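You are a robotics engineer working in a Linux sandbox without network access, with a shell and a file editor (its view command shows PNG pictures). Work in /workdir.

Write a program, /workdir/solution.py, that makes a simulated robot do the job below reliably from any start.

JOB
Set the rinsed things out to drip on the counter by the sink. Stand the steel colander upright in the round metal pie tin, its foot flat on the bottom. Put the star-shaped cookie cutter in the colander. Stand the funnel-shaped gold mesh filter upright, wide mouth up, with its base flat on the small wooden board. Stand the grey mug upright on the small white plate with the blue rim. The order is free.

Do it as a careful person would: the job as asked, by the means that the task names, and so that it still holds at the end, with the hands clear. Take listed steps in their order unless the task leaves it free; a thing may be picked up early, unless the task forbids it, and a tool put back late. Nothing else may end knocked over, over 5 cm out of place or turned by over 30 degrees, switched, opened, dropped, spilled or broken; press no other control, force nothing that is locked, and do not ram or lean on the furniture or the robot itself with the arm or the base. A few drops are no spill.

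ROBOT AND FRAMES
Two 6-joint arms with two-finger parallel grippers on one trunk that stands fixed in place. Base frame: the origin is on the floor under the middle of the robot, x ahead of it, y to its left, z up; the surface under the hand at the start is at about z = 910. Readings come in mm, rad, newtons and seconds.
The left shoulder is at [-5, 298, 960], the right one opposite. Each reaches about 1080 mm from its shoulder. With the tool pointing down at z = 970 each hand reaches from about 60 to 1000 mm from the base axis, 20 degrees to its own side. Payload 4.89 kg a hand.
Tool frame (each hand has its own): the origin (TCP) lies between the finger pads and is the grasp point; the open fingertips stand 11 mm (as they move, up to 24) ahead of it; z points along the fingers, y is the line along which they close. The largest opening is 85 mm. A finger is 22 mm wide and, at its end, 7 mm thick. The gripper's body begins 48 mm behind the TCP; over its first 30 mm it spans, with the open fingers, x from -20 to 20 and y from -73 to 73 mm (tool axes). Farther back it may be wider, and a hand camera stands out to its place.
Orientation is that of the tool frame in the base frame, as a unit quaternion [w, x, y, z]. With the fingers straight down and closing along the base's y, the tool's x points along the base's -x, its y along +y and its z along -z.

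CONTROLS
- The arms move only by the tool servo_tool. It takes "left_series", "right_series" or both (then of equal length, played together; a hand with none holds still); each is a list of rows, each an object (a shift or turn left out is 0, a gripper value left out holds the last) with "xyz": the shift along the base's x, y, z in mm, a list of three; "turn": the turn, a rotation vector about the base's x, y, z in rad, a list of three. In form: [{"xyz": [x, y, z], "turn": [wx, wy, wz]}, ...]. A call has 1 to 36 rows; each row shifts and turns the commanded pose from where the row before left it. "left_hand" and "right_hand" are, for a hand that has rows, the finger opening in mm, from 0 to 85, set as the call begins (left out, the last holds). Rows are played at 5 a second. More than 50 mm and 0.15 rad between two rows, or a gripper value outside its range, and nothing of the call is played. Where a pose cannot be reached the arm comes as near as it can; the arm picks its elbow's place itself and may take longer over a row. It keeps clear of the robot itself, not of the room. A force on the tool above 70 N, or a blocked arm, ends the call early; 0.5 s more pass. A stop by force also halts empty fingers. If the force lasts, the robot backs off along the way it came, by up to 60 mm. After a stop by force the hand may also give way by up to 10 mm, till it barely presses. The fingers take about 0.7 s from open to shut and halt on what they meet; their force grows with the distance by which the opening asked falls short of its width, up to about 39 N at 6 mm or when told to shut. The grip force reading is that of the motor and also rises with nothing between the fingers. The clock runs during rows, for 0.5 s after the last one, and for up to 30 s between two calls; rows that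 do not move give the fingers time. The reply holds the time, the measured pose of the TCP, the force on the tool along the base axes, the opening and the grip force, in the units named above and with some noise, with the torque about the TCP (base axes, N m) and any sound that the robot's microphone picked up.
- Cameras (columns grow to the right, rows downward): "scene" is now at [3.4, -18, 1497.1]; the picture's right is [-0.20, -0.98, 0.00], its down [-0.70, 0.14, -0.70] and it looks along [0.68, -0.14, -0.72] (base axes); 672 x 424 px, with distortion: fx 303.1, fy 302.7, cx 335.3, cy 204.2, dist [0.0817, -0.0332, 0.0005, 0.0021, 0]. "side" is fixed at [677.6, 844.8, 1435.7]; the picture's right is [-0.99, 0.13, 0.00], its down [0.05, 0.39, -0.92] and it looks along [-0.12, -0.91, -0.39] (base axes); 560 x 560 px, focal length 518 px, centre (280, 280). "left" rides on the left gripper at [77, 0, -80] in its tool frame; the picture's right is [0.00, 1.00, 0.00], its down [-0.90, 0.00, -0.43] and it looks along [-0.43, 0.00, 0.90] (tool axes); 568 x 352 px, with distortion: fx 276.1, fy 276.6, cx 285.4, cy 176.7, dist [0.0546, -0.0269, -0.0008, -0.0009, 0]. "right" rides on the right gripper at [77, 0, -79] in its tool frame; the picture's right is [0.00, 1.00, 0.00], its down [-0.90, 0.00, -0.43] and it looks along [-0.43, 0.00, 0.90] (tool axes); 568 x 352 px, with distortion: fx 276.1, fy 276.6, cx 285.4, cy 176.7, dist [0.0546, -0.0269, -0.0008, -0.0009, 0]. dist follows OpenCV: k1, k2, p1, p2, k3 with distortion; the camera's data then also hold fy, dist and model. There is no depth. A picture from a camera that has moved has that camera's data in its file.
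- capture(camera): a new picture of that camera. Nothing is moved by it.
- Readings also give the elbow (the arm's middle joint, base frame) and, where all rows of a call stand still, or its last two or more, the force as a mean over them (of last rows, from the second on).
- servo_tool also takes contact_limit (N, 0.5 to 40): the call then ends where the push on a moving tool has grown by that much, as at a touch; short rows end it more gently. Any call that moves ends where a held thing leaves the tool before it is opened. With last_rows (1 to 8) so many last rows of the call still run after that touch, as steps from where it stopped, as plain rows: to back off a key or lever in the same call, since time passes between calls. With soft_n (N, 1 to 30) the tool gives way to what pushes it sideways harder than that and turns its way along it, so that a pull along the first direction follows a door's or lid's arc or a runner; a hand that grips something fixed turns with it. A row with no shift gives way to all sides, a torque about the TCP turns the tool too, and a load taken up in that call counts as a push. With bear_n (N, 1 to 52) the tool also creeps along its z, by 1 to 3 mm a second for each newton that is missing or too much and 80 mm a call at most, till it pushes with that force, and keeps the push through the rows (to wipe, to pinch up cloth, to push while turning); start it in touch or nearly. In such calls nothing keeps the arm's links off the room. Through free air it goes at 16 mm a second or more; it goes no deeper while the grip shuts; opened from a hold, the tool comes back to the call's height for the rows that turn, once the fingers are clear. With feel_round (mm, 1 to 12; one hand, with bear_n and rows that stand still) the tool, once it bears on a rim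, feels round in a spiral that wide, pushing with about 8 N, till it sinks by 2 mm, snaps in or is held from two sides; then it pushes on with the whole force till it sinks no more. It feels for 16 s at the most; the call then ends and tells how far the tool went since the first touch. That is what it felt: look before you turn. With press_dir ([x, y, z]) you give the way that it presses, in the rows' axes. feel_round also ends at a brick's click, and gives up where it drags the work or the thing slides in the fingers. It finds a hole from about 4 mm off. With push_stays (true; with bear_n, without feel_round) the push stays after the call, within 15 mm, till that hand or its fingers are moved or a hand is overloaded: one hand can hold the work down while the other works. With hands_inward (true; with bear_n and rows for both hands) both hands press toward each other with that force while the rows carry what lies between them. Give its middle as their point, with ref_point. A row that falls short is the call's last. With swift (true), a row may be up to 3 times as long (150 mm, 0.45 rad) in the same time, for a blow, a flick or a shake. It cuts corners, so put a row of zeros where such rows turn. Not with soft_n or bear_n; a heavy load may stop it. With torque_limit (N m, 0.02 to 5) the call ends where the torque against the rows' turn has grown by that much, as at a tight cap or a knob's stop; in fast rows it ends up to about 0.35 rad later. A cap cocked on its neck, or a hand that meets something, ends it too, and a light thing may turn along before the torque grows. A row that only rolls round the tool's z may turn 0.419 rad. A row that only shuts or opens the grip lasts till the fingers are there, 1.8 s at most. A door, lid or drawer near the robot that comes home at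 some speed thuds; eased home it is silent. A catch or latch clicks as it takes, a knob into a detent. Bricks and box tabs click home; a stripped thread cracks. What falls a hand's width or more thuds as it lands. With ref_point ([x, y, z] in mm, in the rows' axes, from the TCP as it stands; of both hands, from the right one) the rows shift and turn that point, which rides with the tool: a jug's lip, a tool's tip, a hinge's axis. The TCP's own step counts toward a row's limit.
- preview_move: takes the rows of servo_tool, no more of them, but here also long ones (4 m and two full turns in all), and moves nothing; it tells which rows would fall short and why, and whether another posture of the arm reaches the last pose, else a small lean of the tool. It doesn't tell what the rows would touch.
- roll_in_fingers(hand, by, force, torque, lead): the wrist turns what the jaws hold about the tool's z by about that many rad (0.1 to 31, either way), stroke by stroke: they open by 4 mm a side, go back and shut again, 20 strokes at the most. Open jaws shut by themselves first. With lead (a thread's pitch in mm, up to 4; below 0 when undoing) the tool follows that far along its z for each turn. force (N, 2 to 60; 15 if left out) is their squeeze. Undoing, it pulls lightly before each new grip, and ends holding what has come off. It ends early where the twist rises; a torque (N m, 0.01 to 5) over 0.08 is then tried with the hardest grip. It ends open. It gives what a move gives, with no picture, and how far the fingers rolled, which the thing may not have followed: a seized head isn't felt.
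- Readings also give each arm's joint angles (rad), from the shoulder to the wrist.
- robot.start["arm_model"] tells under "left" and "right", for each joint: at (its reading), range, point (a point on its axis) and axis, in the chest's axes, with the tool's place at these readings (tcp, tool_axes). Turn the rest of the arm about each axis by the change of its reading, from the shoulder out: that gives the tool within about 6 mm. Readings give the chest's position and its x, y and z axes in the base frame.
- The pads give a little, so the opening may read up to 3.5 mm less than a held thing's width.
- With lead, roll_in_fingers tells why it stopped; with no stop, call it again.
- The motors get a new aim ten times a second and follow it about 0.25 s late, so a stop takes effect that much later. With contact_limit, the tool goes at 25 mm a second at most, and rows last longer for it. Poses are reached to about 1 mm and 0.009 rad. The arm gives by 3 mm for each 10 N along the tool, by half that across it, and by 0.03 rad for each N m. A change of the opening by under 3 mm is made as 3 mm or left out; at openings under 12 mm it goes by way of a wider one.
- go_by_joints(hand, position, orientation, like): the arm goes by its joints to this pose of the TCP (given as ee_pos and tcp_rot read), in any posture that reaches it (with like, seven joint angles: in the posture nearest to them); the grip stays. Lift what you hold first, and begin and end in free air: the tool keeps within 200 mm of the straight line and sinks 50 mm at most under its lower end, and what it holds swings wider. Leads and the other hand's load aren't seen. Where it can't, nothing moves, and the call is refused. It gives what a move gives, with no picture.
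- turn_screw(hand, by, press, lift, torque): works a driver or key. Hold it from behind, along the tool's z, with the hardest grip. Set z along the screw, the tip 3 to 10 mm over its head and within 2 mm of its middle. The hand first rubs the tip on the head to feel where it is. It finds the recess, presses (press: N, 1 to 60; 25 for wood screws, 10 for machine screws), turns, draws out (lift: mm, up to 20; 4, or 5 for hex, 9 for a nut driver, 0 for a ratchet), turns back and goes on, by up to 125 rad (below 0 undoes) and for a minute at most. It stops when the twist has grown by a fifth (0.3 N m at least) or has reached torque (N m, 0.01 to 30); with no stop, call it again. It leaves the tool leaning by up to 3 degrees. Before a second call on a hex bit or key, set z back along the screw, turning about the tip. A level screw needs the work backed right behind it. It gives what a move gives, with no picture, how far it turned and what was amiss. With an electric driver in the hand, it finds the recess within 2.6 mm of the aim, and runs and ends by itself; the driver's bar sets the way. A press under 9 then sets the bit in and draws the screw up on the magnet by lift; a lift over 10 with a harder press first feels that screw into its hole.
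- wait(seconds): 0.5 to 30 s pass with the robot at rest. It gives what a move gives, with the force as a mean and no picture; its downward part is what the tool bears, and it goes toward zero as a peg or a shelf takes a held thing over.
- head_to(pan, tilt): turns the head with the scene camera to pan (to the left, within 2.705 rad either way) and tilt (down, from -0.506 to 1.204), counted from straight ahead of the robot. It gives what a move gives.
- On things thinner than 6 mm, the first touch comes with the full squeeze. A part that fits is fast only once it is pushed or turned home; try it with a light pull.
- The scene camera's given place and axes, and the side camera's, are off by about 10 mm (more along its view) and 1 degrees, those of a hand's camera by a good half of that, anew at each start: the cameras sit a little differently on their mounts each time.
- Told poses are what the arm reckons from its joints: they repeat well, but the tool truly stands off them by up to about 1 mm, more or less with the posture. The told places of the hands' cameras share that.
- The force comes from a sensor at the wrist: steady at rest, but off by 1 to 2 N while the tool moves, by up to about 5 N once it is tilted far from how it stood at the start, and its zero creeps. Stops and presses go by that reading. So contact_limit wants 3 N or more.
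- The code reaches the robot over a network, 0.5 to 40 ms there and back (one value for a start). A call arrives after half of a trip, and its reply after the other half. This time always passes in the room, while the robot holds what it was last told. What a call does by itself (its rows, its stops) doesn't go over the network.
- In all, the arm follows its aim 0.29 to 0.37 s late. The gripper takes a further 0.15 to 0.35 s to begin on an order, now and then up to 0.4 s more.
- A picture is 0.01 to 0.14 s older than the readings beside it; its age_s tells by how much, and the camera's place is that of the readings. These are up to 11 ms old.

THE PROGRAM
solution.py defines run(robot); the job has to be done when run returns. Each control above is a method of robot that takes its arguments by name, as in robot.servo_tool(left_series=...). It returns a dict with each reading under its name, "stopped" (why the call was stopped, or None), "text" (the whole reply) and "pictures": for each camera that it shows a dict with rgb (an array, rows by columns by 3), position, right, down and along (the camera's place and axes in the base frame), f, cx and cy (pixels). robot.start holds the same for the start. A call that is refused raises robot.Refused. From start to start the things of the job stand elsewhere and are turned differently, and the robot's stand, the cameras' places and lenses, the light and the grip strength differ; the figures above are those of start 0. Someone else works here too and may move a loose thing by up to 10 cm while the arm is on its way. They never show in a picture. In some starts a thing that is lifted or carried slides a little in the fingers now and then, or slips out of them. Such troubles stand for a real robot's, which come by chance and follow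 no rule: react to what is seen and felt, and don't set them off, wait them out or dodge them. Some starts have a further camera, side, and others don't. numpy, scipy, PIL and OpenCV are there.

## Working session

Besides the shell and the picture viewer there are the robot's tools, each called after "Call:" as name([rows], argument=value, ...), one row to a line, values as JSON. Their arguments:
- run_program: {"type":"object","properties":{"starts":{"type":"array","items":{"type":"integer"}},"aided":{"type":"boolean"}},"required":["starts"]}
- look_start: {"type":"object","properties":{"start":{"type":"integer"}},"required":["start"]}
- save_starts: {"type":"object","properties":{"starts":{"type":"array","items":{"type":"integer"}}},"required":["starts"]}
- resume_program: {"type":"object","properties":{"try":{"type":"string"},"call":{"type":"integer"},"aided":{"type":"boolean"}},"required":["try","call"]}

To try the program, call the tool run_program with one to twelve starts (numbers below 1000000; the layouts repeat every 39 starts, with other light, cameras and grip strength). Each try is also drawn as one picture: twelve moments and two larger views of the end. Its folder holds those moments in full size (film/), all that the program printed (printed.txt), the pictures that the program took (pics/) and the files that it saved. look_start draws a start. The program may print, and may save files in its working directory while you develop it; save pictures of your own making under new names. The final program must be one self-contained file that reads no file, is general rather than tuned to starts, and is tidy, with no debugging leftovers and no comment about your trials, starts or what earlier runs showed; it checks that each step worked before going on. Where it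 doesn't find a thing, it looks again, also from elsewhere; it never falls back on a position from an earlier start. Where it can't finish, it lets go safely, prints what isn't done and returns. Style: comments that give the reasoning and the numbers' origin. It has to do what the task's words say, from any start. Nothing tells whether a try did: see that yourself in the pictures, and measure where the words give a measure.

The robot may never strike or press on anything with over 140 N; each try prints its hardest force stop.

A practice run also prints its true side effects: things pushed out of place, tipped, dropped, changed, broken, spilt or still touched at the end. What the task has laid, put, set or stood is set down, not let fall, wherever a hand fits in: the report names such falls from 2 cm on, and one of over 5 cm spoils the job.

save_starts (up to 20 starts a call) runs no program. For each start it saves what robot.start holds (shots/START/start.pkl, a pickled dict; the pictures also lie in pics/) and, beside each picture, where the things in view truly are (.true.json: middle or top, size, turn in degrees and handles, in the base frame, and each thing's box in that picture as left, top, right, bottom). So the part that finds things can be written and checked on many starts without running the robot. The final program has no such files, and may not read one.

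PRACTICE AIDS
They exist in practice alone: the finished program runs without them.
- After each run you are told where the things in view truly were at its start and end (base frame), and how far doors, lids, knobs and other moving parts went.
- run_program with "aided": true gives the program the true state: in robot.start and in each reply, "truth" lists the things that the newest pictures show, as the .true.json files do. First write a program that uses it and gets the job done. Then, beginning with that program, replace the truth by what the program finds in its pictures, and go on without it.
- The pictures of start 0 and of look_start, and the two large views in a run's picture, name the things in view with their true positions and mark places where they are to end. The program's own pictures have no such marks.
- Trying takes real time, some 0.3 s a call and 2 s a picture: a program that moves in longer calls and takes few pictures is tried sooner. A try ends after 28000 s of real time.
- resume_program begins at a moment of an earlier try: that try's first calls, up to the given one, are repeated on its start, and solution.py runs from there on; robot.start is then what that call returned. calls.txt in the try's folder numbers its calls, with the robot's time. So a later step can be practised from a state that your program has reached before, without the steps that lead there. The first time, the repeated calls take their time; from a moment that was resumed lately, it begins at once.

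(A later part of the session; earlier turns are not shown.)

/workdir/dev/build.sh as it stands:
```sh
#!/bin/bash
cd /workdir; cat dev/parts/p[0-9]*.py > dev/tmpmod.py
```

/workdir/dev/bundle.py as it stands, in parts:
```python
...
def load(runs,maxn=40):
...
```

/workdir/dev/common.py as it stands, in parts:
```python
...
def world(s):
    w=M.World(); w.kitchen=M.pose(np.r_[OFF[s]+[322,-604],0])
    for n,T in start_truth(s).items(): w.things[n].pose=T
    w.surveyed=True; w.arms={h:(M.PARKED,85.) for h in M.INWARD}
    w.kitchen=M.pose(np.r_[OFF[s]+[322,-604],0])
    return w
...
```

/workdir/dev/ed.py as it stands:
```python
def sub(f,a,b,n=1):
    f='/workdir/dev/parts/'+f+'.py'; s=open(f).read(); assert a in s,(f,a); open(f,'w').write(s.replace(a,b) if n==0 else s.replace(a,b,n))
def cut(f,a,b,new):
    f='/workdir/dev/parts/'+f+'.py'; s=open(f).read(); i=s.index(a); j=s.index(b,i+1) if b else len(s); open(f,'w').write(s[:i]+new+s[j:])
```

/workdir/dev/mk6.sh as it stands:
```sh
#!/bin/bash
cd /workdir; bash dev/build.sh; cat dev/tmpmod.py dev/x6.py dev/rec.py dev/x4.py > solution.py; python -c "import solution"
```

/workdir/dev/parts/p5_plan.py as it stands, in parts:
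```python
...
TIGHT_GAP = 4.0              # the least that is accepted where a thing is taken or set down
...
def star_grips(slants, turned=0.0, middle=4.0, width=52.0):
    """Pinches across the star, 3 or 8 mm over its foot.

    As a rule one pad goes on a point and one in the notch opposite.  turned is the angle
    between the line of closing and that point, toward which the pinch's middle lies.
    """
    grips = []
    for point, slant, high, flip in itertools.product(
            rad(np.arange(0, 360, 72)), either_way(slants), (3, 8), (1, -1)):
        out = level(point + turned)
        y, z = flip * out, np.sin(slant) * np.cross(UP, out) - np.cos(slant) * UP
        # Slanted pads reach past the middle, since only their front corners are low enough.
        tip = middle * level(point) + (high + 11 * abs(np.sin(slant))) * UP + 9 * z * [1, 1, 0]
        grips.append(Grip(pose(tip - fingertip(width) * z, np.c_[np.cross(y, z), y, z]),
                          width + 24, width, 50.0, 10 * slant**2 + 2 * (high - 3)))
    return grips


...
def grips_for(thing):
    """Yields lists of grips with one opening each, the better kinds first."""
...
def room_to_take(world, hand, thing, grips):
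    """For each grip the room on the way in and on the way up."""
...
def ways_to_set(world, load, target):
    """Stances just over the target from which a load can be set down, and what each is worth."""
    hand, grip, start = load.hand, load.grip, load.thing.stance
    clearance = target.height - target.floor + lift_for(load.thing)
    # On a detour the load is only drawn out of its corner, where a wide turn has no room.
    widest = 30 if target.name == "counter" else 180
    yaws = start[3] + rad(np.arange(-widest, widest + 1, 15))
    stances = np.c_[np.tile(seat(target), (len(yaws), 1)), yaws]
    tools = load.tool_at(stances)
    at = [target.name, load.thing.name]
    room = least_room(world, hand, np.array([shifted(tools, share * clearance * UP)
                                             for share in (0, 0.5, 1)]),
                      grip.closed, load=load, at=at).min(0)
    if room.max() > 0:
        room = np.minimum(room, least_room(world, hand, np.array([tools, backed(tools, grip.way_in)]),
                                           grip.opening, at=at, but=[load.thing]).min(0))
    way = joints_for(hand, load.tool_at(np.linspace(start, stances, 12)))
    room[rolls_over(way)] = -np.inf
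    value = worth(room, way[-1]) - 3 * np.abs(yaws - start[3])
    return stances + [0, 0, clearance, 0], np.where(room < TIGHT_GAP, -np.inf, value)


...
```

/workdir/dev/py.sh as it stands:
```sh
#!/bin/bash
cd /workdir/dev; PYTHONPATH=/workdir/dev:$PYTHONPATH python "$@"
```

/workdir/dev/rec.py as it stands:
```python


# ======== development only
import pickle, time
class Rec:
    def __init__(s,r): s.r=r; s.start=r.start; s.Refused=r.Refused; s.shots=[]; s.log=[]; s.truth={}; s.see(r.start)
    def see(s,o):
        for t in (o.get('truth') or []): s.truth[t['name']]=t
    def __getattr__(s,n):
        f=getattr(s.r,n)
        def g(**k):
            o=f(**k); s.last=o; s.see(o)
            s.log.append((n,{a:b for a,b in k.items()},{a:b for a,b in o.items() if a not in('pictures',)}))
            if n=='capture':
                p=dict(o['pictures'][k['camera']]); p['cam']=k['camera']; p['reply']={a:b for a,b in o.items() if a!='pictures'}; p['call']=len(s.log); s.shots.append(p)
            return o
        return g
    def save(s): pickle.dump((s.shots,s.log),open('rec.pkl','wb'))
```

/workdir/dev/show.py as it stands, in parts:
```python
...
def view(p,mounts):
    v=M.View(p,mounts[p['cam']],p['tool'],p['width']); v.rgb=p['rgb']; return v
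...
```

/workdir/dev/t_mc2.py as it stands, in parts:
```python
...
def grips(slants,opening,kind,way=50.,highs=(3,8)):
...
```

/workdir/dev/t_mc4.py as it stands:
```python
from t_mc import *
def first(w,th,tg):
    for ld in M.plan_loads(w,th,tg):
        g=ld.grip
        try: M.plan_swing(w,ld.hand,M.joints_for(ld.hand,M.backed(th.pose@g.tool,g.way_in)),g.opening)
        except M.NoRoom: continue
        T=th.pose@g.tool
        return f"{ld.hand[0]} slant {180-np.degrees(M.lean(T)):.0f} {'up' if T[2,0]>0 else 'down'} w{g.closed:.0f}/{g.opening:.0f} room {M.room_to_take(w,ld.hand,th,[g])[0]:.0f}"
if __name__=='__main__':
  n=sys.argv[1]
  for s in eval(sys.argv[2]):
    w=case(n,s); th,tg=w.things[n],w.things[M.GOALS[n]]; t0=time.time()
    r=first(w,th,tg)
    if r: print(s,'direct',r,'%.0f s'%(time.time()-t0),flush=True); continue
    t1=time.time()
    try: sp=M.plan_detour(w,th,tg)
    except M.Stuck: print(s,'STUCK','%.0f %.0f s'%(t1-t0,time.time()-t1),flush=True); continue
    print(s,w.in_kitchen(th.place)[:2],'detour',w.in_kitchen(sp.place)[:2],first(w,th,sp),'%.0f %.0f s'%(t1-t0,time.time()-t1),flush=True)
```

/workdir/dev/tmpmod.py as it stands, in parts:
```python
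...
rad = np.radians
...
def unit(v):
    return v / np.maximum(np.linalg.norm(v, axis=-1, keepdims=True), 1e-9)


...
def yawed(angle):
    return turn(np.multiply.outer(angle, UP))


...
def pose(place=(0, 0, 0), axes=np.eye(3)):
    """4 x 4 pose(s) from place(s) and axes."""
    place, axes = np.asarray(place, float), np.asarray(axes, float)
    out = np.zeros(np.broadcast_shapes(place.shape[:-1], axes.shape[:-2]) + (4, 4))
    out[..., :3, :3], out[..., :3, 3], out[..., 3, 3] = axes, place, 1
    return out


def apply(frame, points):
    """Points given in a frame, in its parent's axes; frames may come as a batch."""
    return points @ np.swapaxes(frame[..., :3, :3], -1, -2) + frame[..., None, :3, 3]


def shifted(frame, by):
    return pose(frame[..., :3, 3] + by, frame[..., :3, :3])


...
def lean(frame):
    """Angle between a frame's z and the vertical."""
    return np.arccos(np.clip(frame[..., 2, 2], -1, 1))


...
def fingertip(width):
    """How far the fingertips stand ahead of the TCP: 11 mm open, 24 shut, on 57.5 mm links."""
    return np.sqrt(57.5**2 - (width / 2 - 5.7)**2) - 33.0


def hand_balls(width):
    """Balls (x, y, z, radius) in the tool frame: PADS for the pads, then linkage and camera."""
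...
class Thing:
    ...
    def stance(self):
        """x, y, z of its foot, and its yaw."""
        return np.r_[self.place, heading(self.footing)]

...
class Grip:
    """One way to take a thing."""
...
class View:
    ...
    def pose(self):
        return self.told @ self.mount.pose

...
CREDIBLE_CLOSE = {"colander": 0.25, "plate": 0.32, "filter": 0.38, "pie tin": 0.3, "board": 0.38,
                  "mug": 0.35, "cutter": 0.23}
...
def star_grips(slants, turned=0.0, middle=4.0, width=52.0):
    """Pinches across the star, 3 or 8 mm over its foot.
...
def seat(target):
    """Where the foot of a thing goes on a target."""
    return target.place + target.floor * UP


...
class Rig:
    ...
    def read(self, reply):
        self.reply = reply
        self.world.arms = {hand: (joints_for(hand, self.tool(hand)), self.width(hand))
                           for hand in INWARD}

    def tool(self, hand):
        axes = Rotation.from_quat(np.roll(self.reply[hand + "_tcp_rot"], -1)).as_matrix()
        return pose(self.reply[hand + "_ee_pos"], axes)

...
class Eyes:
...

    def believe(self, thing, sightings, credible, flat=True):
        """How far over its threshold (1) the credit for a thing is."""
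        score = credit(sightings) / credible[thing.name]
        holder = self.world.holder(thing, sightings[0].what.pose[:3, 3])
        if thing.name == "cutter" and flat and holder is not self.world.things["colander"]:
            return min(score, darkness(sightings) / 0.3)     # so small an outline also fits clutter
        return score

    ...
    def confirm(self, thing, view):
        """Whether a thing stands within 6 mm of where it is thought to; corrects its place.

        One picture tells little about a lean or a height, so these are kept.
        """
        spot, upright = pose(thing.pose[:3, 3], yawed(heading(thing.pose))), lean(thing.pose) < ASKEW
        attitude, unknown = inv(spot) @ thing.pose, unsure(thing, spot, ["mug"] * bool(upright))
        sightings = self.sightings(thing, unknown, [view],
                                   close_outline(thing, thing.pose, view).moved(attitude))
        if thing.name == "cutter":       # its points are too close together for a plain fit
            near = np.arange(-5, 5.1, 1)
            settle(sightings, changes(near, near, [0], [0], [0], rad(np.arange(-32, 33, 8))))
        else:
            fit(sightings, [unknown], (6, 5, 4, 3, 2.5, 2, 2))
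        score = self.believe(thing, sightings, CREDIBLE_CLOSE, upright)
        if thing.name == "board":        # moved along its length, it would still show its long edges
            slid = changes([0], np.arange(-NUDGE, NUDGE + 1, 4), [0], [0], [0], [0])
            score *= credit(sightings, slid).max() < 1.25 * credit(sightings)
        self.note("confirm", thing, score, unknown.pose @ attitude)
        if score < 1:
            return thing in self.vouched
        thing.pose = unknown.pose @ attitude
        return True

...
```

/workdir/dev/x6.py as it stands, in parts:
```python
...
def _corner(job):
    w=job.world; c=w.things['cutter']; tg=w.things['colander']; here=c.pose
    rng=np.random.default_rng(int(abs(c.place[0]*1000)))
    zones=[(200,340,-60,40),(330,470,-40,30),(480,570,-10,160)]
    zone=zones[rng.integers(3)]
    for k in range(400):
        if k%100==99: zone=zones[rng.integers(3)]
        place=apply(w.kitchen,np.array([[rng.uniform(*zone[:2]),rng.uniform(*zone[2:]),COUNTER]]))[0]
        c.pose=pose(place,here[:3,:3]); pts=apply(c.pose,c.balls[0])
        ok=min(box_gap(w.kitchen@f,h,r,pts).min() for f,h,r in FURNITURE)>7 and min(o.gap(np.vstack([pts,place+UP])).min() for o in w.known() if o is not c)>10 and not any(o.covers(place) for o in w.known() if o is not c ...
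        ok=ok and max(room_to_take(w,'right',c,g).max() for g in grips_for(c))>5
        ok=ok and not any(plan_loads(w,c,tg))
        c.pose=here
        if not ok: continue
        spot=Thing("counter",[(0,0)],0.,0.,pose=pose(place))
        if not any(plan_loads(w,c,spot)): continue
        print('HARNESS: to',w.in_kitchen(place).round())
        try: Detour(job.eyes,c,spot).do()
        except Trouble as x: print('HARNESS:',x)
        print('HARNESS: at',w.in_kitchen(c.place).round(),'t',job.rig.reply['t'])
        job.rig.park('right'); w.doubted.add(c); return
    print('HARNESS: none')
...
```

View /workdir/dev/m1.png

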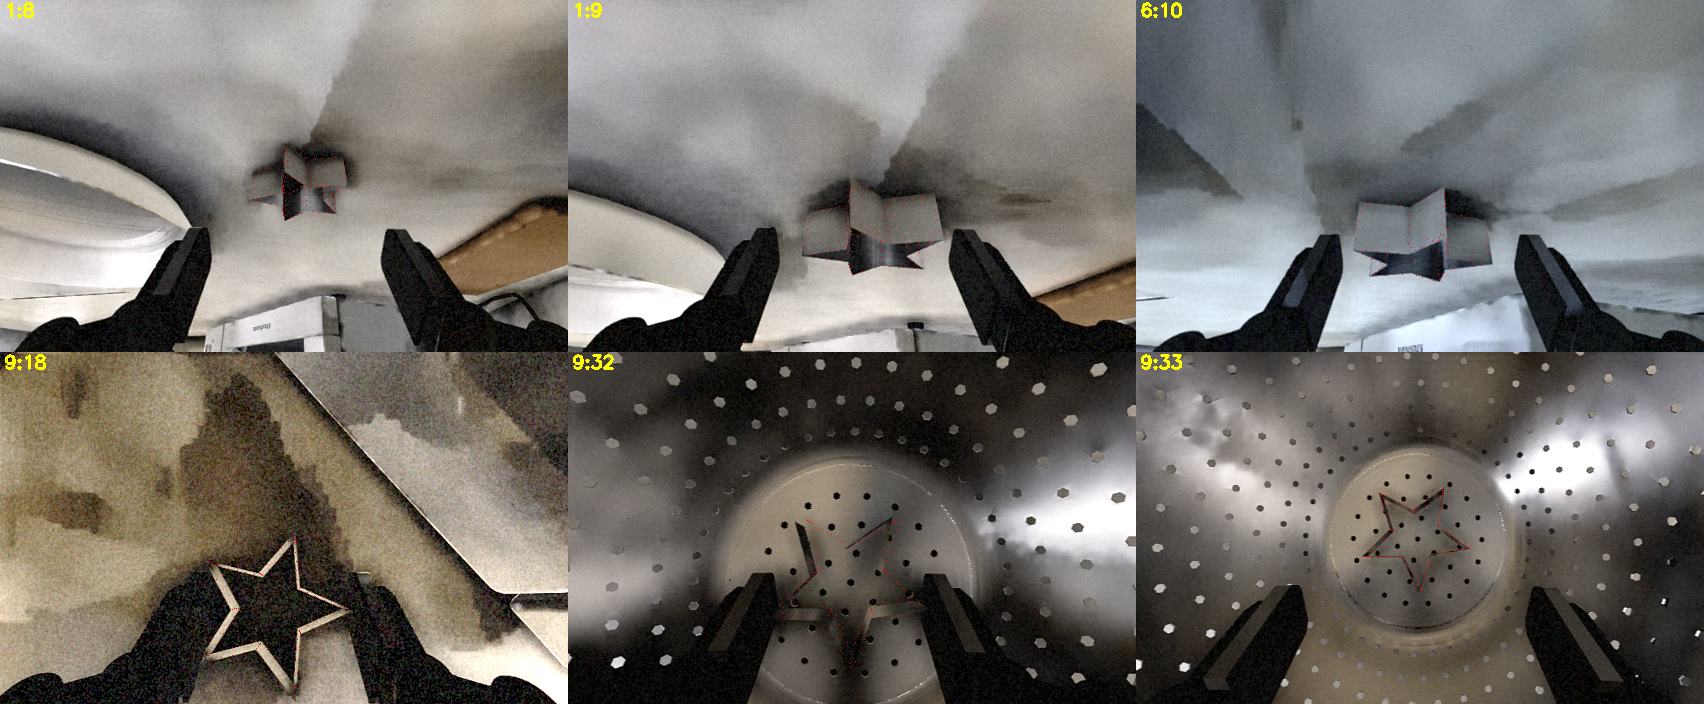

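```bash
cd /workdir/dev; sed -n '/^def darkness/,/^def changes/p' tmpmod.py | head -60; cat > t_rim.py <<'E'
from common import *
w=world(9); c=w.things['cutter']; tg=w.things['colander']
for name,G in (('notch',M.star_grips([0,15,30,40,45])),('tips',M.star_grips([15,30,40],M.rad(90),9.,58.))):
    for g in G[:len(G)//5]:
        if g.tool[2,0]<-0.01: continue
        out=[]
        for off in (0,30):
            T=M.pose(M.seat(tg),M.yawed(tg.stance[3]+np.pi/2-np.arctan2(g.tool[1,2],g.tool[0,2])))@g.tool
            T=M.shifted(T,off*T[:3,2]*[1,1,0])
            b=M.hand_balls(g.opening); wr=np.array([(0,0,z,44) for z in np.linspace(-187,-102,18)]); b=np.vstack([b,wr])
            gap=tg.gap(M.apply(T,b[:,:3]))-b[:,3]; gap[:M.PADS]=99; i=gap.argmin()
            out.append(f'gap {gap[i]:5.1f} ball {b[i].round()}')
        print(name,'slant %2.0f'%(180-np.degrees(M.lean(g.tool))),'tcp',g.tool[:3,3],' | '.join(out))
E
./py.sh t_rim.py; grep -h "to colander\|HARN" /workdir/runs/024_*/printed.txt | head -0; cd ..; for s in 2 5 7 13; do grep "touch cutter" runs/024_start$s/trace.txt | tail -1 | cut -c1-150; done
```

```text
def darkness(sightings):
    """How much darker the cutter's inside is than its surroundings, on three quarters of them."""
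    best = 0.0
    for sighting in sightings:
        view, frame = sighting.view, sighting.what.pose
        inside, around = (view.project(apply(frame, points))
                          for points in (ring(6, 12, 12), ring(46, 4, 24)))
        seen = view.open_at(around, sighting.mask)
        if view.open_at(inside, sighting.mask).all() and seen.sum() > 12:
            light = view.channels[..., LIGHT]
            best = max(best, np.percentile(sample(light, around)[seen], 25)
                       - sample(light, inside).mean())
    return best


def line(start, end, rise, step=20):
    """One straight edge."""
    return sides([start, end], step, rise=rise)


# Edges as they lie in pictures averaged in each frame; rise tells which side is lighter.
KITCHEN_OUTLINE = sum([
    line((1, 0, 909), (1, 1500, 909), -1, 50),         # dark seam along the counter's front
    line((7, 0, 909), (7, 1500, 909), 1, 50),
    line((-220, 2, 915), (-10, 2, 915), -1),           # the same round the corner
    line((50, 800, 915), (50, 1500, 915), 1, 30),      # outside of the sink
    line((80, 764, 923), (560, 764, 923), -1),
    line((93, 820, 915), (93, 1160, 915), -1),         # first basin
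    line((100, 809, 917), (455, 809, 917), 1),
    line((458, 820, 911), (458, 1160, 911), 1),
    line((100, 1154, 911), (455, 1154, 911), -1),
    line((100, 1206, 923), (455, 1206, 923), 1),       # second basin
    line((605, 0, 915), (605, 700, 915), 1, 30),       # foot of the backsplash
    line((101, -222, 924), (299, -24, 924), 1, 12),    # front of the microwave
], edge(ring(39.4, 735, 24) + [275.4, 982, 0], rise=1))   # drain
BOARD_TOP = np.array([(1, 1, 1), (-1, 1, 1), (-1, -1, 1), (1, -1, 1), (1, 1, 1)]) * [61, 121, 8]
OUTLINES = {     # in the order of search: the plainest first, since what is found masks the rest
    "colander": edge(ring(112.6, 120.8), rise=1) + edge(ring(119.3, 125.3)),
    "plate": edge(ring(84.1, 16.1, 48), WARMTH, 1) + edge(ring(78.2, 14.1, 48), WARMTH, -1),
    "filter": edge(ring(56, 67.5, 48), WARMTH, -1) + edge(ring(54.6, 69, 48)),
    "pie tin": edge(ring(109.6, 31.7)),
    "board": sides(BOARD_TOP, 10, channel=WARMTH, rise=-1),
    "mug": edge(ring(35.2, 97, 36), rise=1) + edge(ring(40, 96.5, 36)),
    "cutter": sides(star(20.5), 4) + sides(star(0.5), 6) + edge(ring(32, 5, 40), rise=1),
}
# Thresholds, midway between the credit that a thing's own edges give and that of look-alike
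# clutter: for the search from afar, for one near picture, and for a thing that leans or lies.
CREDIBLE = {"colander": 0.4, "plate": 0.45, "filter": 0.45, "pie tin": 0.42, "board": 0.55,
            "mug": 0.38, "cutter": 0.22}
CREDIBLE_CLOSE = {"colander": 0.25, "plate": 0.32, "filter": 0.38, "pie tin": 0.3, "board": 0.38,
                  "mug": 0.35, "cutter": 0.23}
CREDIBLE_ASKEW = {"colander": 0.3, "filter": 0.42, "mug": 0.39, "cutter": 0.3}
# Outlines that are not round are tried in these yaws; handles are looked for afterwards.
YAWS = {"board": rad(np.arange(0, 180, 4)), "cutter": rad(np.arange(0, 72, 8))}
_loop = chain(COLANDER_LOOP, 4)[3:-3]
MUG_HANDLE = chain(MUG_LOOP, 5)[2:-2]
HANDLES = {"colander": tube(_loop, 2.0) + tube(_loop * [-1, 1, 1], 2.0),
           "mug": tube(MUG_HANDLE, 5.7)}


notch slant  0 tcp [ 4.   0.  23.8] gap   2.2 ball [ 92.  12. -88.  20.] | gap   2.2 ball [ 92.  12. -88.  20.]
notch slant  0 tcp [ 4.   0.  23.8] gap   2.2 ball [ 92. -12. -88.  20.] | gap   2.2 ball [ 92. -12. -88.  20.]
notch slant  0 tcp [ 4.   0.  28.8] gap   5.3 ball [ 92.  12. -88.  20.] | gap   5.3 ball [ 92.  12. -88.  20.]
notch slant  0 tcp [ 4.   0.  28.8] gap   5.3 ball [ 92. -12. -88.  20.] | gap   5.3 ball [ 92. -12. -88.  20.]
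notch slant 15 tcp [ 4.  -3.1 25.9] gap  19.2 ball [ -6.  62. -35.  10.] | gap  20.7 ball [ -6.  62. -35.  10.]
notch slant 15 tcp [ 4.  -3.1 30.9] gap  21.2 ball [ -6.  62. -35.  10.] | gap  22.7 ball [ -6.  62. -35.  10.]
notch slant 15 tcp [ 4.   3.1 25.9] gap  19.2 ball [ -6. -62. -35.  10.] | gap  20.7 ball [ -6. -62. -35.  10.]
notch slant 15 tcp [ 4.   3.1 30.9] gap  21.2 ball [ -6. -62. -35.  10.] | gap  22.7 ball [ -6. -62. -35.  10.]
notch slant 30 tcp [ 4.   5.9 26.5] gap  11.2 ball [   0.    0. -117.   44.] | gap  18.4 ball [ -6. -62. -35.  10.]
notch slant 30 tcp [ 4.   5.9 31.5] gap  13.6 ball [   0.    0. -112.   44.] | gap  20.4 ball [ -6. -62. -35.  10.]
notch slant 30 tcp [ 4.  -5.9 26.5] gap  11.2 ball [   0.    0. -117.   44.] | gap  18.4 ball [ -6.  62. -35.  10.]
notch slant 30 tcp [ 4.  -5.9 31.5] gap  13.6 ball [   0.    0. -112.   44.] | gap  20.4 ball [ -6.  62. -35.  10.]
notch slant 40 tcp [ 4.  -7.6 26. ] gap -11.4 ball [   0.    0. -122.   44.] | gap   3.4 ball [   0.    0. -137.   44.]
notch slant 40 tcp [ 4.  -7.6 31. ] gap  -8.1 ball [   0.    0. -117.   44.] | gap   6.6 ball [   0.    0. -132.   44.]
notch slant 40 tcp [ 4.   7.6 26. ] gap -11.4 ball [   0.    0. -122.   44.] | gap   3.4 ball [   0.    0. -137.   44.]
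notch slant 40 tcp [ 4.   7.6 31. ] gap  -8.1 ball [   0.    0. -117.   44.] | gap   6.6 ball [   0.    0. -132.   44.]
notch slant 45 tcp [ 4.  -8.3 25.5] gap -23.1 ball [   0.    0. -127.   44.] | gap  -8.2 ball [   0.    0. -142.   44.]
notch slant 45 tcp [ 4.  -8.3 30.5] gap -19.6 ball [   0.    0. -122.   44.] | gap  -4.7 ball [   0.    0. -137.   44.]
notch slant 45 tcp [ 4.   8.3 25.5] gap -23.1 ball [   0.    0. -127.   44.] | gap  -8.2 ball [   0.    0. -142.   44.]
notch slant 45 tcp [ 4.   8.3 30.5] gap -19.6 ball [   0.    0. -122.   44.] | gap  -4.7 ball [   0.    0. -137.   44.]
tips slant 15 tcp [11.7 -0.  24.7] gap  17.7 ball [ -6.  65. -38.  10.] | gap  20.1 ball [ -6.  65. -38.  10.]
tips slant 15 tcp [11.7 -0.  29.7] gap  19.6 ball [ -6.  65. -38.  10.] | gap  22.0 ball [ -6.  65. -38.  10.]
tips slant 15 tcp [ 6.3  0.  24.7] gap  22.1 ball [ -6.  65. -38.  10.] | gap  22.7 ball [ -6.  65. -38.  10.]
tips slant 15 tcp [ 6.3  0.  29.7] gap  24.1 ball [ -6.  65. -38.  10.] | gap  24.7 ball [ -6.  65. -38.  10.]
tips slant 30 tcp [ 3.7  0.  25.4] gap  18.1 ball [ -6. -65. -38.  10.] | gap  20.8 ball [ -6.  65. -38.  10.]
tips slant 30 tcp [ 3.7  0.  30.4] gap  20.1 ball [ -6. -65. -38.  10.] | gap  22.7 ball [ -6.  65. -38.  10.]
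tips slant 30 tcp [14.3 -0.  25.4] gap   3.5 ball [   0.    0. -112.   44.] | gap  16.5 ball [   0.    0. -122.   44.]
tips slant 30 tcp [14.3 -0.  30.4] gap   6.0 ball [   0.    0. -107.   44.] | gap  19.0 ball [   0.    0. -117.   44.]
tips slant 40 tcp [15.8 -0.  25.1] gap -18.2 ball [   0.    0. -117.   44.] | gap  -3.5 ball [   0.    0. -132.   44.]
tips slant 40 tcp [15.8 -0.  30.1] gap -15.0 ball [   0.    0. -117.   44.] | gap  -0.3 ball [   0.    0. -127.   44.]
tips slant 40 tcp [ 2.2  0.  25.1] gap  -4.4 ball [   0.    0. -132.   44.] | gap  10.3 ball [   0.    0. -142.   44.]
tips slant 40 tcp [ 2.2  0.  30.1] gap  -1.2 ball [   0.    0. -127.   44.] | gap  13.6 ball [   0.    0. -137.   44.]
#94 p38 touch cutter -0.42 at [488.2, 67.8, 932.0] yaw 70 lean 0.3 err [-0.8, 1.8, 0.0] true yaw -74 tilt 0
#61 p24 touch cutter 0.16 at [501.8, -53.4, 932.6] yaw 19 lean 0.2 err [-2.2, -2.4, 0.6] true yaw 19 tilt 0
#53 p20 touch cutter 3.68 at [463.7, -464.6, 936.9] yaw 40 lean 0.0 err [2.7, 2.4, 0.9] true yaw -176 tilt 8
#53 p21 touch cutter -0.65 at [448.7, -43.0, 931.6] yaw 65 lean 0.1 err [1.7, 1.0, -0.4] true yaw -150 tilt 0
```

```bash
cd /workdir; tail -14 runs/024_start7/trace.txt | cut -c1-170; cd dev; cat > t_z2.py <<'E'
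from common import *
for d in ['024_start7','024_start9','024_start11','024_start0','024_start5','024_start13']:
    S,L=pickle.load(open(f'/workdir/runs/{d}/rec.pkl','rb')); print(d); last=None; rows=[]
    for i,(n,a,o) in enumerate(L):
        t={x['name']:x for x in (o.get('truth') or [])}
        if 'colander' in t and n=='capture' and i>len(L)-16: rows.append((i+1,t['colander']['centre'],t['colander']['tilt'],t.get('star cookie cutter',{}).get('tilt')))
    print(rows)
E
./py.sh t_z2.py; ls /workdir/runs/024_start9/film
```

```text
#47 p18 load cutter 1.00 at [509.7, -562.0, 1064.7] yaw 43 lean 0.5 err [2.7, 2.1, 0.7] true yaw -172 tilt 4
#48 t121.9 r n8  -> [459.7, -461.2, 1091.5] F[-0.4, -1.0, -0.1] w52.0  
#49 p19 load cutter 1.00 at [464.3, -466.1, 1064.7] yaw 40 lean 0.4 err [2.3, 1.9, 1.7] true yaw -176 tilt 7
#49 p19 confirm colander 2.04 at [464.6, -464.9, 910.7] yaw 170 lean 0.0 err [0.6, 1.1, 1.2] true yaw 171 tilt 0
#50 t123.4 r n3 {'contact_limit': 4.0} -> [460.7, -459.6, 1091.3] F[-0.3, -0.8, -0.4] w52.0  
#51 t128.9 r n17 {'contact_limit': 4.0} -> [458.5, -459.5, 975.9] F[0.0, -0.3, 0.2] w52.0  
#52 t131.8 r n21 {'contact_limit': 4.0} -> [459.0, -459.7, 963.6] F[0.5, -0.6, 0.9] w52.0 stopped in row 12 (right hand): the force on the tool changed by as much as was 
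#53 p20 load cutter 1.00 at [463.7, -464.6, 936.9] yaw 40 lean 0.0 err [2.7, 2.4, 0.9] true yaw -176 tilt 8
#53 p20 touch cutter 3.68 at [463.7, -464.6, 936.9] yaw 40 lean 0.0 err [2.7, 2.4, 0.9] true yaw -176 tilt 8
#54 t133.2 r n1 {'right_hand': 76.0} -> [458.9, -459.8, 963.6] F[-0.1, -0.6, 0.5] w76.0  
#55 t136.1 r n9 {'contact_limit': 8.0} -> [458.0, -434.5, 1006.7] F[-0.3, -0.7, -0.6] w76.0  
#56 p21 confirm cutter 1.04 at [464.1, -465.9, 933.2] yaw 40 lean 0.0 err [3.1, 1.1, 1.2] true yaw -176 tilt 0
#57 t137.8 r n4 {'right_hand': 76.0} -> [458.2, -434.2, 1077.1] F[-0.1, -0.5, -0.7] w76.0  
#58 t142.1 r n18 {'right_hand': 76.0} -> [304.5, -344.4, 1118.7] F[-0.3, -0.3, -0.1] w76.0  
024_start7
[(45, [464.0, -466.0, 972.0], 0, 4), (47, [464.0, -466.0, 972.0], 0, 4), (49, [464.0, -466.0, 972.0], 0, 7), (53, [464.0, -466.0, 972.0], 0, 8), (56, [464.0, -466.0, 972.0], 0, 0)]
024_start9
[(76, [426.0, -17.0, 972.0], 0, 0), (78, [426.0, -17.0, 972.0], 0, 0), (80, [426.0, -17.0, 972.0], 0, 1), (84, [425.0, -15.0, 974.0], 1, 2), (87, [425.0, -12.0, 972.0], 0, 0)]
024_start11
[(69, [542.0, -124.0, 972.0], 0, 0), (71, [542.0, -124.0, 972.0], 0, 0), (73, [542.0, -124.0, 972.0], 0, 0), (77, [541.0, -122.0, 974.0], 1, 0), (80, [539.0, -119.0, 972.0], 0, 0)]
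024_start0
[(51, [445.0, -13.0, 972.0], 0, 0), (53, [445.0, -13.0, 972.0], 0, 0), (55, [445.0, -13.0, 972.0], 0, 0), (59, [445.0, -13.0, 972.0], 0, 0), (62, [445.0, -12.0, 972.0], 0, 0)]
024_start5
[(53, [502.0, -53.0, 972.0], 0, 0), (55, [502.0, -53.0, 972.0], 0, 1), (57, [502.0, -53.0, 972.0], 0, 0), (61, [502.0, -53.0, 972.0], 0, 0), (64, [502.0, -53.0, 972.0], 0, 0), (66, [502.0, -53.0, 972.0], 0, 0)]
024_start13
[(45, [448.0, -42.0, 972.0], 0, 0), (47, [448.0, -42.0, 972.0], 0, 0), (49, [448.0, -42.0, 972.0], 0, 0), (53, [448.0, -42.0, 972.0], 0, 0), (56, [447.0, -42.0, 972.0], 0, 0)]
00_0s.png
01_11s.png
02_22s.png
03_48s.png
04_58s.png
05_70s.png
06_92s.png
07_105s.png
08_129s.png
09_145s.png
10_162s.png
11_172s.png
```

```bash
cd /workdir; python - <<'E'
from PIL import Image
a=Image.open('runs/024_start9/film/10_162s.png'); print(a.size)
import glob
fs=sorted(glob.glob('runs/024_start11/film/*')); print(fs[-3:])
b=Image.open(fs[-2])
g=lambda im: im.convert('RGB').point(lambda v:min(255,int(255*(v/255)**0.55)))
m=Image.new('RGB',(1600,800))
m.paste(g(a).crop((220,20,460,260)).resize((800,800),Image.LANCZOS),(0,0))
m.paste(g(b).crop((220,20,460,260)).resize((800,800),Image.LANCZOS),(800,0))
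m.save('dev/m1.png')
E
```

```text
(640, 400)
['runs/024_start11/film/09_142s.png', 'runs/024_start11/film/10_159s.png', 'runs/024_start11/film/11_173s.png']
```

View /workdir/dev/m1.png

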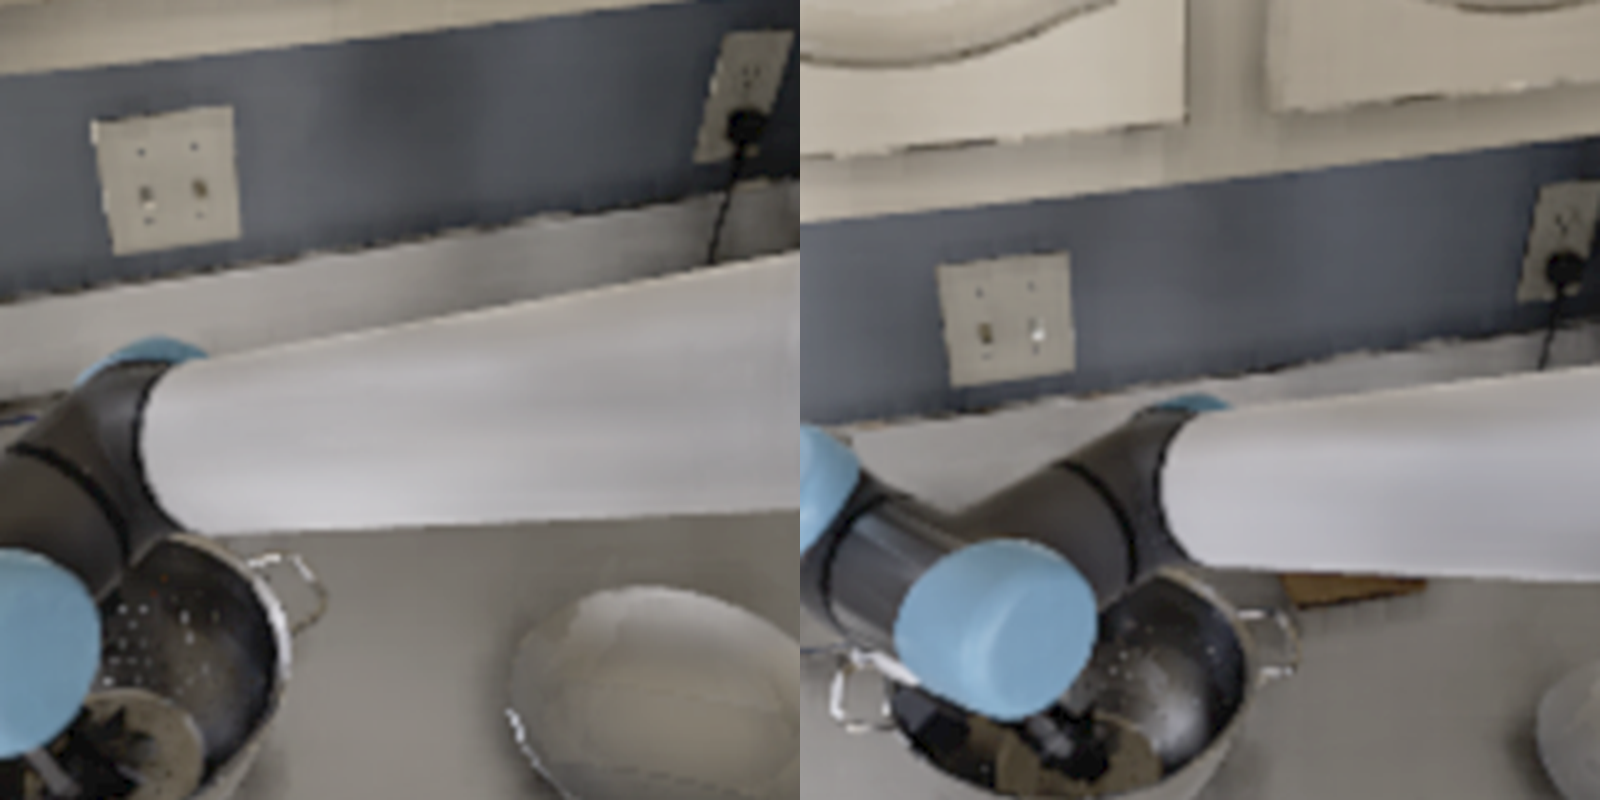

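```bash
cd /workdir/dev && cat > /tmp/e.py <<'E'
from ed import *
sub('p5_plan','''    return stances + [0, 0, clearance, 0], np.where(room < TIGHT_GAP, -np.inf, value)
''','''    # The wrist passes the colander's rim, where a push too light to be felt would tilt it.
    least = TIGHT_GAP * (2 if target.name == "colander" else 1)
    return stances + [0, 0, clearance, 0], np.where(room < least, -np.inf, value)
''')
sub('p5_plan','''        grips.append(Grip(pose(tip - fingertip(width) * z, np.c_[np.cross(y, z), y, z]),
                          width + 24, width, 50.0, 10 * slant**2 + 2 * (high - 3)))
''','''        tool = pose(tip - fingertip(width) * z, np.c_[np.cross(y, z), y, z])
        under = max(-tool[2, 0], 0)      # a camera under the hand gets a poor, flat view
        grips.append(Grip(tool, width + 24, width, 50.0, 10 * slant**2 + 2 * (high - 3) + 20 * under))
''')
sub('p7_eyes','''    def believe(self, thing, sightings, credible, flat=True):
        """How far over its threshold (1) the credit for a thing is."""''','''    def believe(self, thing, sightings, credible, into=True):
        """How far over its threshold (1) the credit for a thing is; into, if one sees into it."""''')
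sub('p7_eyes','thing.name == "cutter" and flat and','thing.name == "cutter" and into and')
sub('p7_eyes','''        score = self.believe(thing, sightings, CREDIBLE_CLOSE, upright)
''','''        # From less than 30 degrees up, the cutter's near wall hides its inside.
        high = unit(view.pose[:3, 3] - thing.place)[2] > 0.5
        score = self.believe(thing, sightings, CREDIBLE_CLOSE, upright and high)
''')
E
./py.sh /tmp/e.py && bash mk6.sh && export OMP_NUM_THREADS=1 OPENBLAS_NUM_THREADS=1
(timeout 500 ./py.sh t_mc4.py cutter '[s for s in range(0,78) if s%39!=3]' > o1.txt 2>&1 &) ; timeout 500 ./py.sh t_mc4.py cutter '[s for s in range(78,156) if s%39!=3]' > o2.txt 2>&1; while pgrep -f t_mc4.py >/dev/null; do sleep 2; done; grep -hv direct o1.txt o2.txt; grep -h direct o1.txt o2.txt | awk '{print $5,$6,$7}' | sort | uniq -c
```

```text
5 STUCK 0 16 s
18 [452.2  -3.8] detour [452.2  56.2] r slant 40 up w52/76 room 17 2 6 s
19 [293.5  29.3] detour [343.5 115.9] r slant 30 down w52/76 room 28 3 1 s
27 [439.3 -32.1] detour [469.3  19.9] r slant 55 up w52/76 room 7 1 6 s
41 [234.4 -36.3] detour [147.8  13.7] r slant 15 down w52/76 room 8 2 1 s
44 [553.3  52.1] detour [493.3  52.1] r slant 60 up w52/62 room 4 1 7 s
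46 [323.5  14.4] detour [423.5  14.4] r slant 30 down w52/76 room 25 2 4 s
48 [290.2  22.4] detour [260.2  74.3] r slant 15 down w52/76 room 17 3 1 s
49 [283.9  19.9] detour [370.5  69.9] r slant 30 down w52/76 room 15 4 2 s
50 [496.    1.2] detour [444.1  31.2] r slant 40 up w52/76 room 7 1 8 s
52 [286.1  25.9] detour [316.1  77.9] r slant 15 down w52/76 room 22 5 3 s
56 [256.5  17.3] detour [256.5  77.3] r slant 15 down w52/76 room 28 5 1 s
58 [277.7  17.4] detour [327.7 104. ] r slant 15 down w52/76 room 21 4 2 s
66 [381.9 -28.6] detour [433.8   1.4] r slant 50 up w58/82 room 10 1 2 s
83 [547.2  82.3] detour [460.6  32.3] r slant 40 up w52/62 room 7 1 4 s
84 [337.   23.9] detour [437.   23.9] r slant 40 up w52/76 room 5 2 1 s
87 STUCK 1 10 s
89 [461.3   1.5] detour [409.3  31.5] r slant 40 up w52/76 room 11 1 2 s
94 [282.   17.4] detour [182.   17.4] r slant 15 down w52/76 room 15 2 1 s
96 [457.2 -22.9] detour [427.2  29. ] r slant 45 up w52/76 room 12 1 1 s
100 [563.3 137.6] detour [511.3 107.6] r slant 40 down w52/76 room 7 1 1 s
119 [212.5 -36.4] detour [160.6  -6.4] r slant 15 down w52/76 room 24 2 1 s
122 [565.2 104.9] detour [435.3  29.9] r slant 40 up w52/76 room 16 1 1 s
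124 STUCK 0 16 s
147 STUCK 0 11 s
      2 0 down w52/76
     88 15 up w52/76
      1 30 up w52/62
     36 30 up w52/76
```

```bash
cd /workdir/dev && python - <<'E'
s=open('x6.py').read()
s=s.replace("    for k in range(400):\n","    steep=rng.random()<0.55\n    for k in range(1200):\n        if k==900: steep=False\n")
s=s.replace("        ok=ok and max(room_to_take(w,'right',c,g).max() for g in grips_for(c))>5\n","        if ok:\n            R=[room_to_take(w,'right',c,g).max() for g in grips_for(c)]; ok=max(R)>7 and (not steep or max(R[:2])<2)\n")
s=s.replace("(330,470,-40,30),(480,570,-10,160)","(330,470,-60,30),(480,575,-20,160)")
open('x6.py','w').write(s)
E
bash mk6.sh
```

```text
(no output)
```

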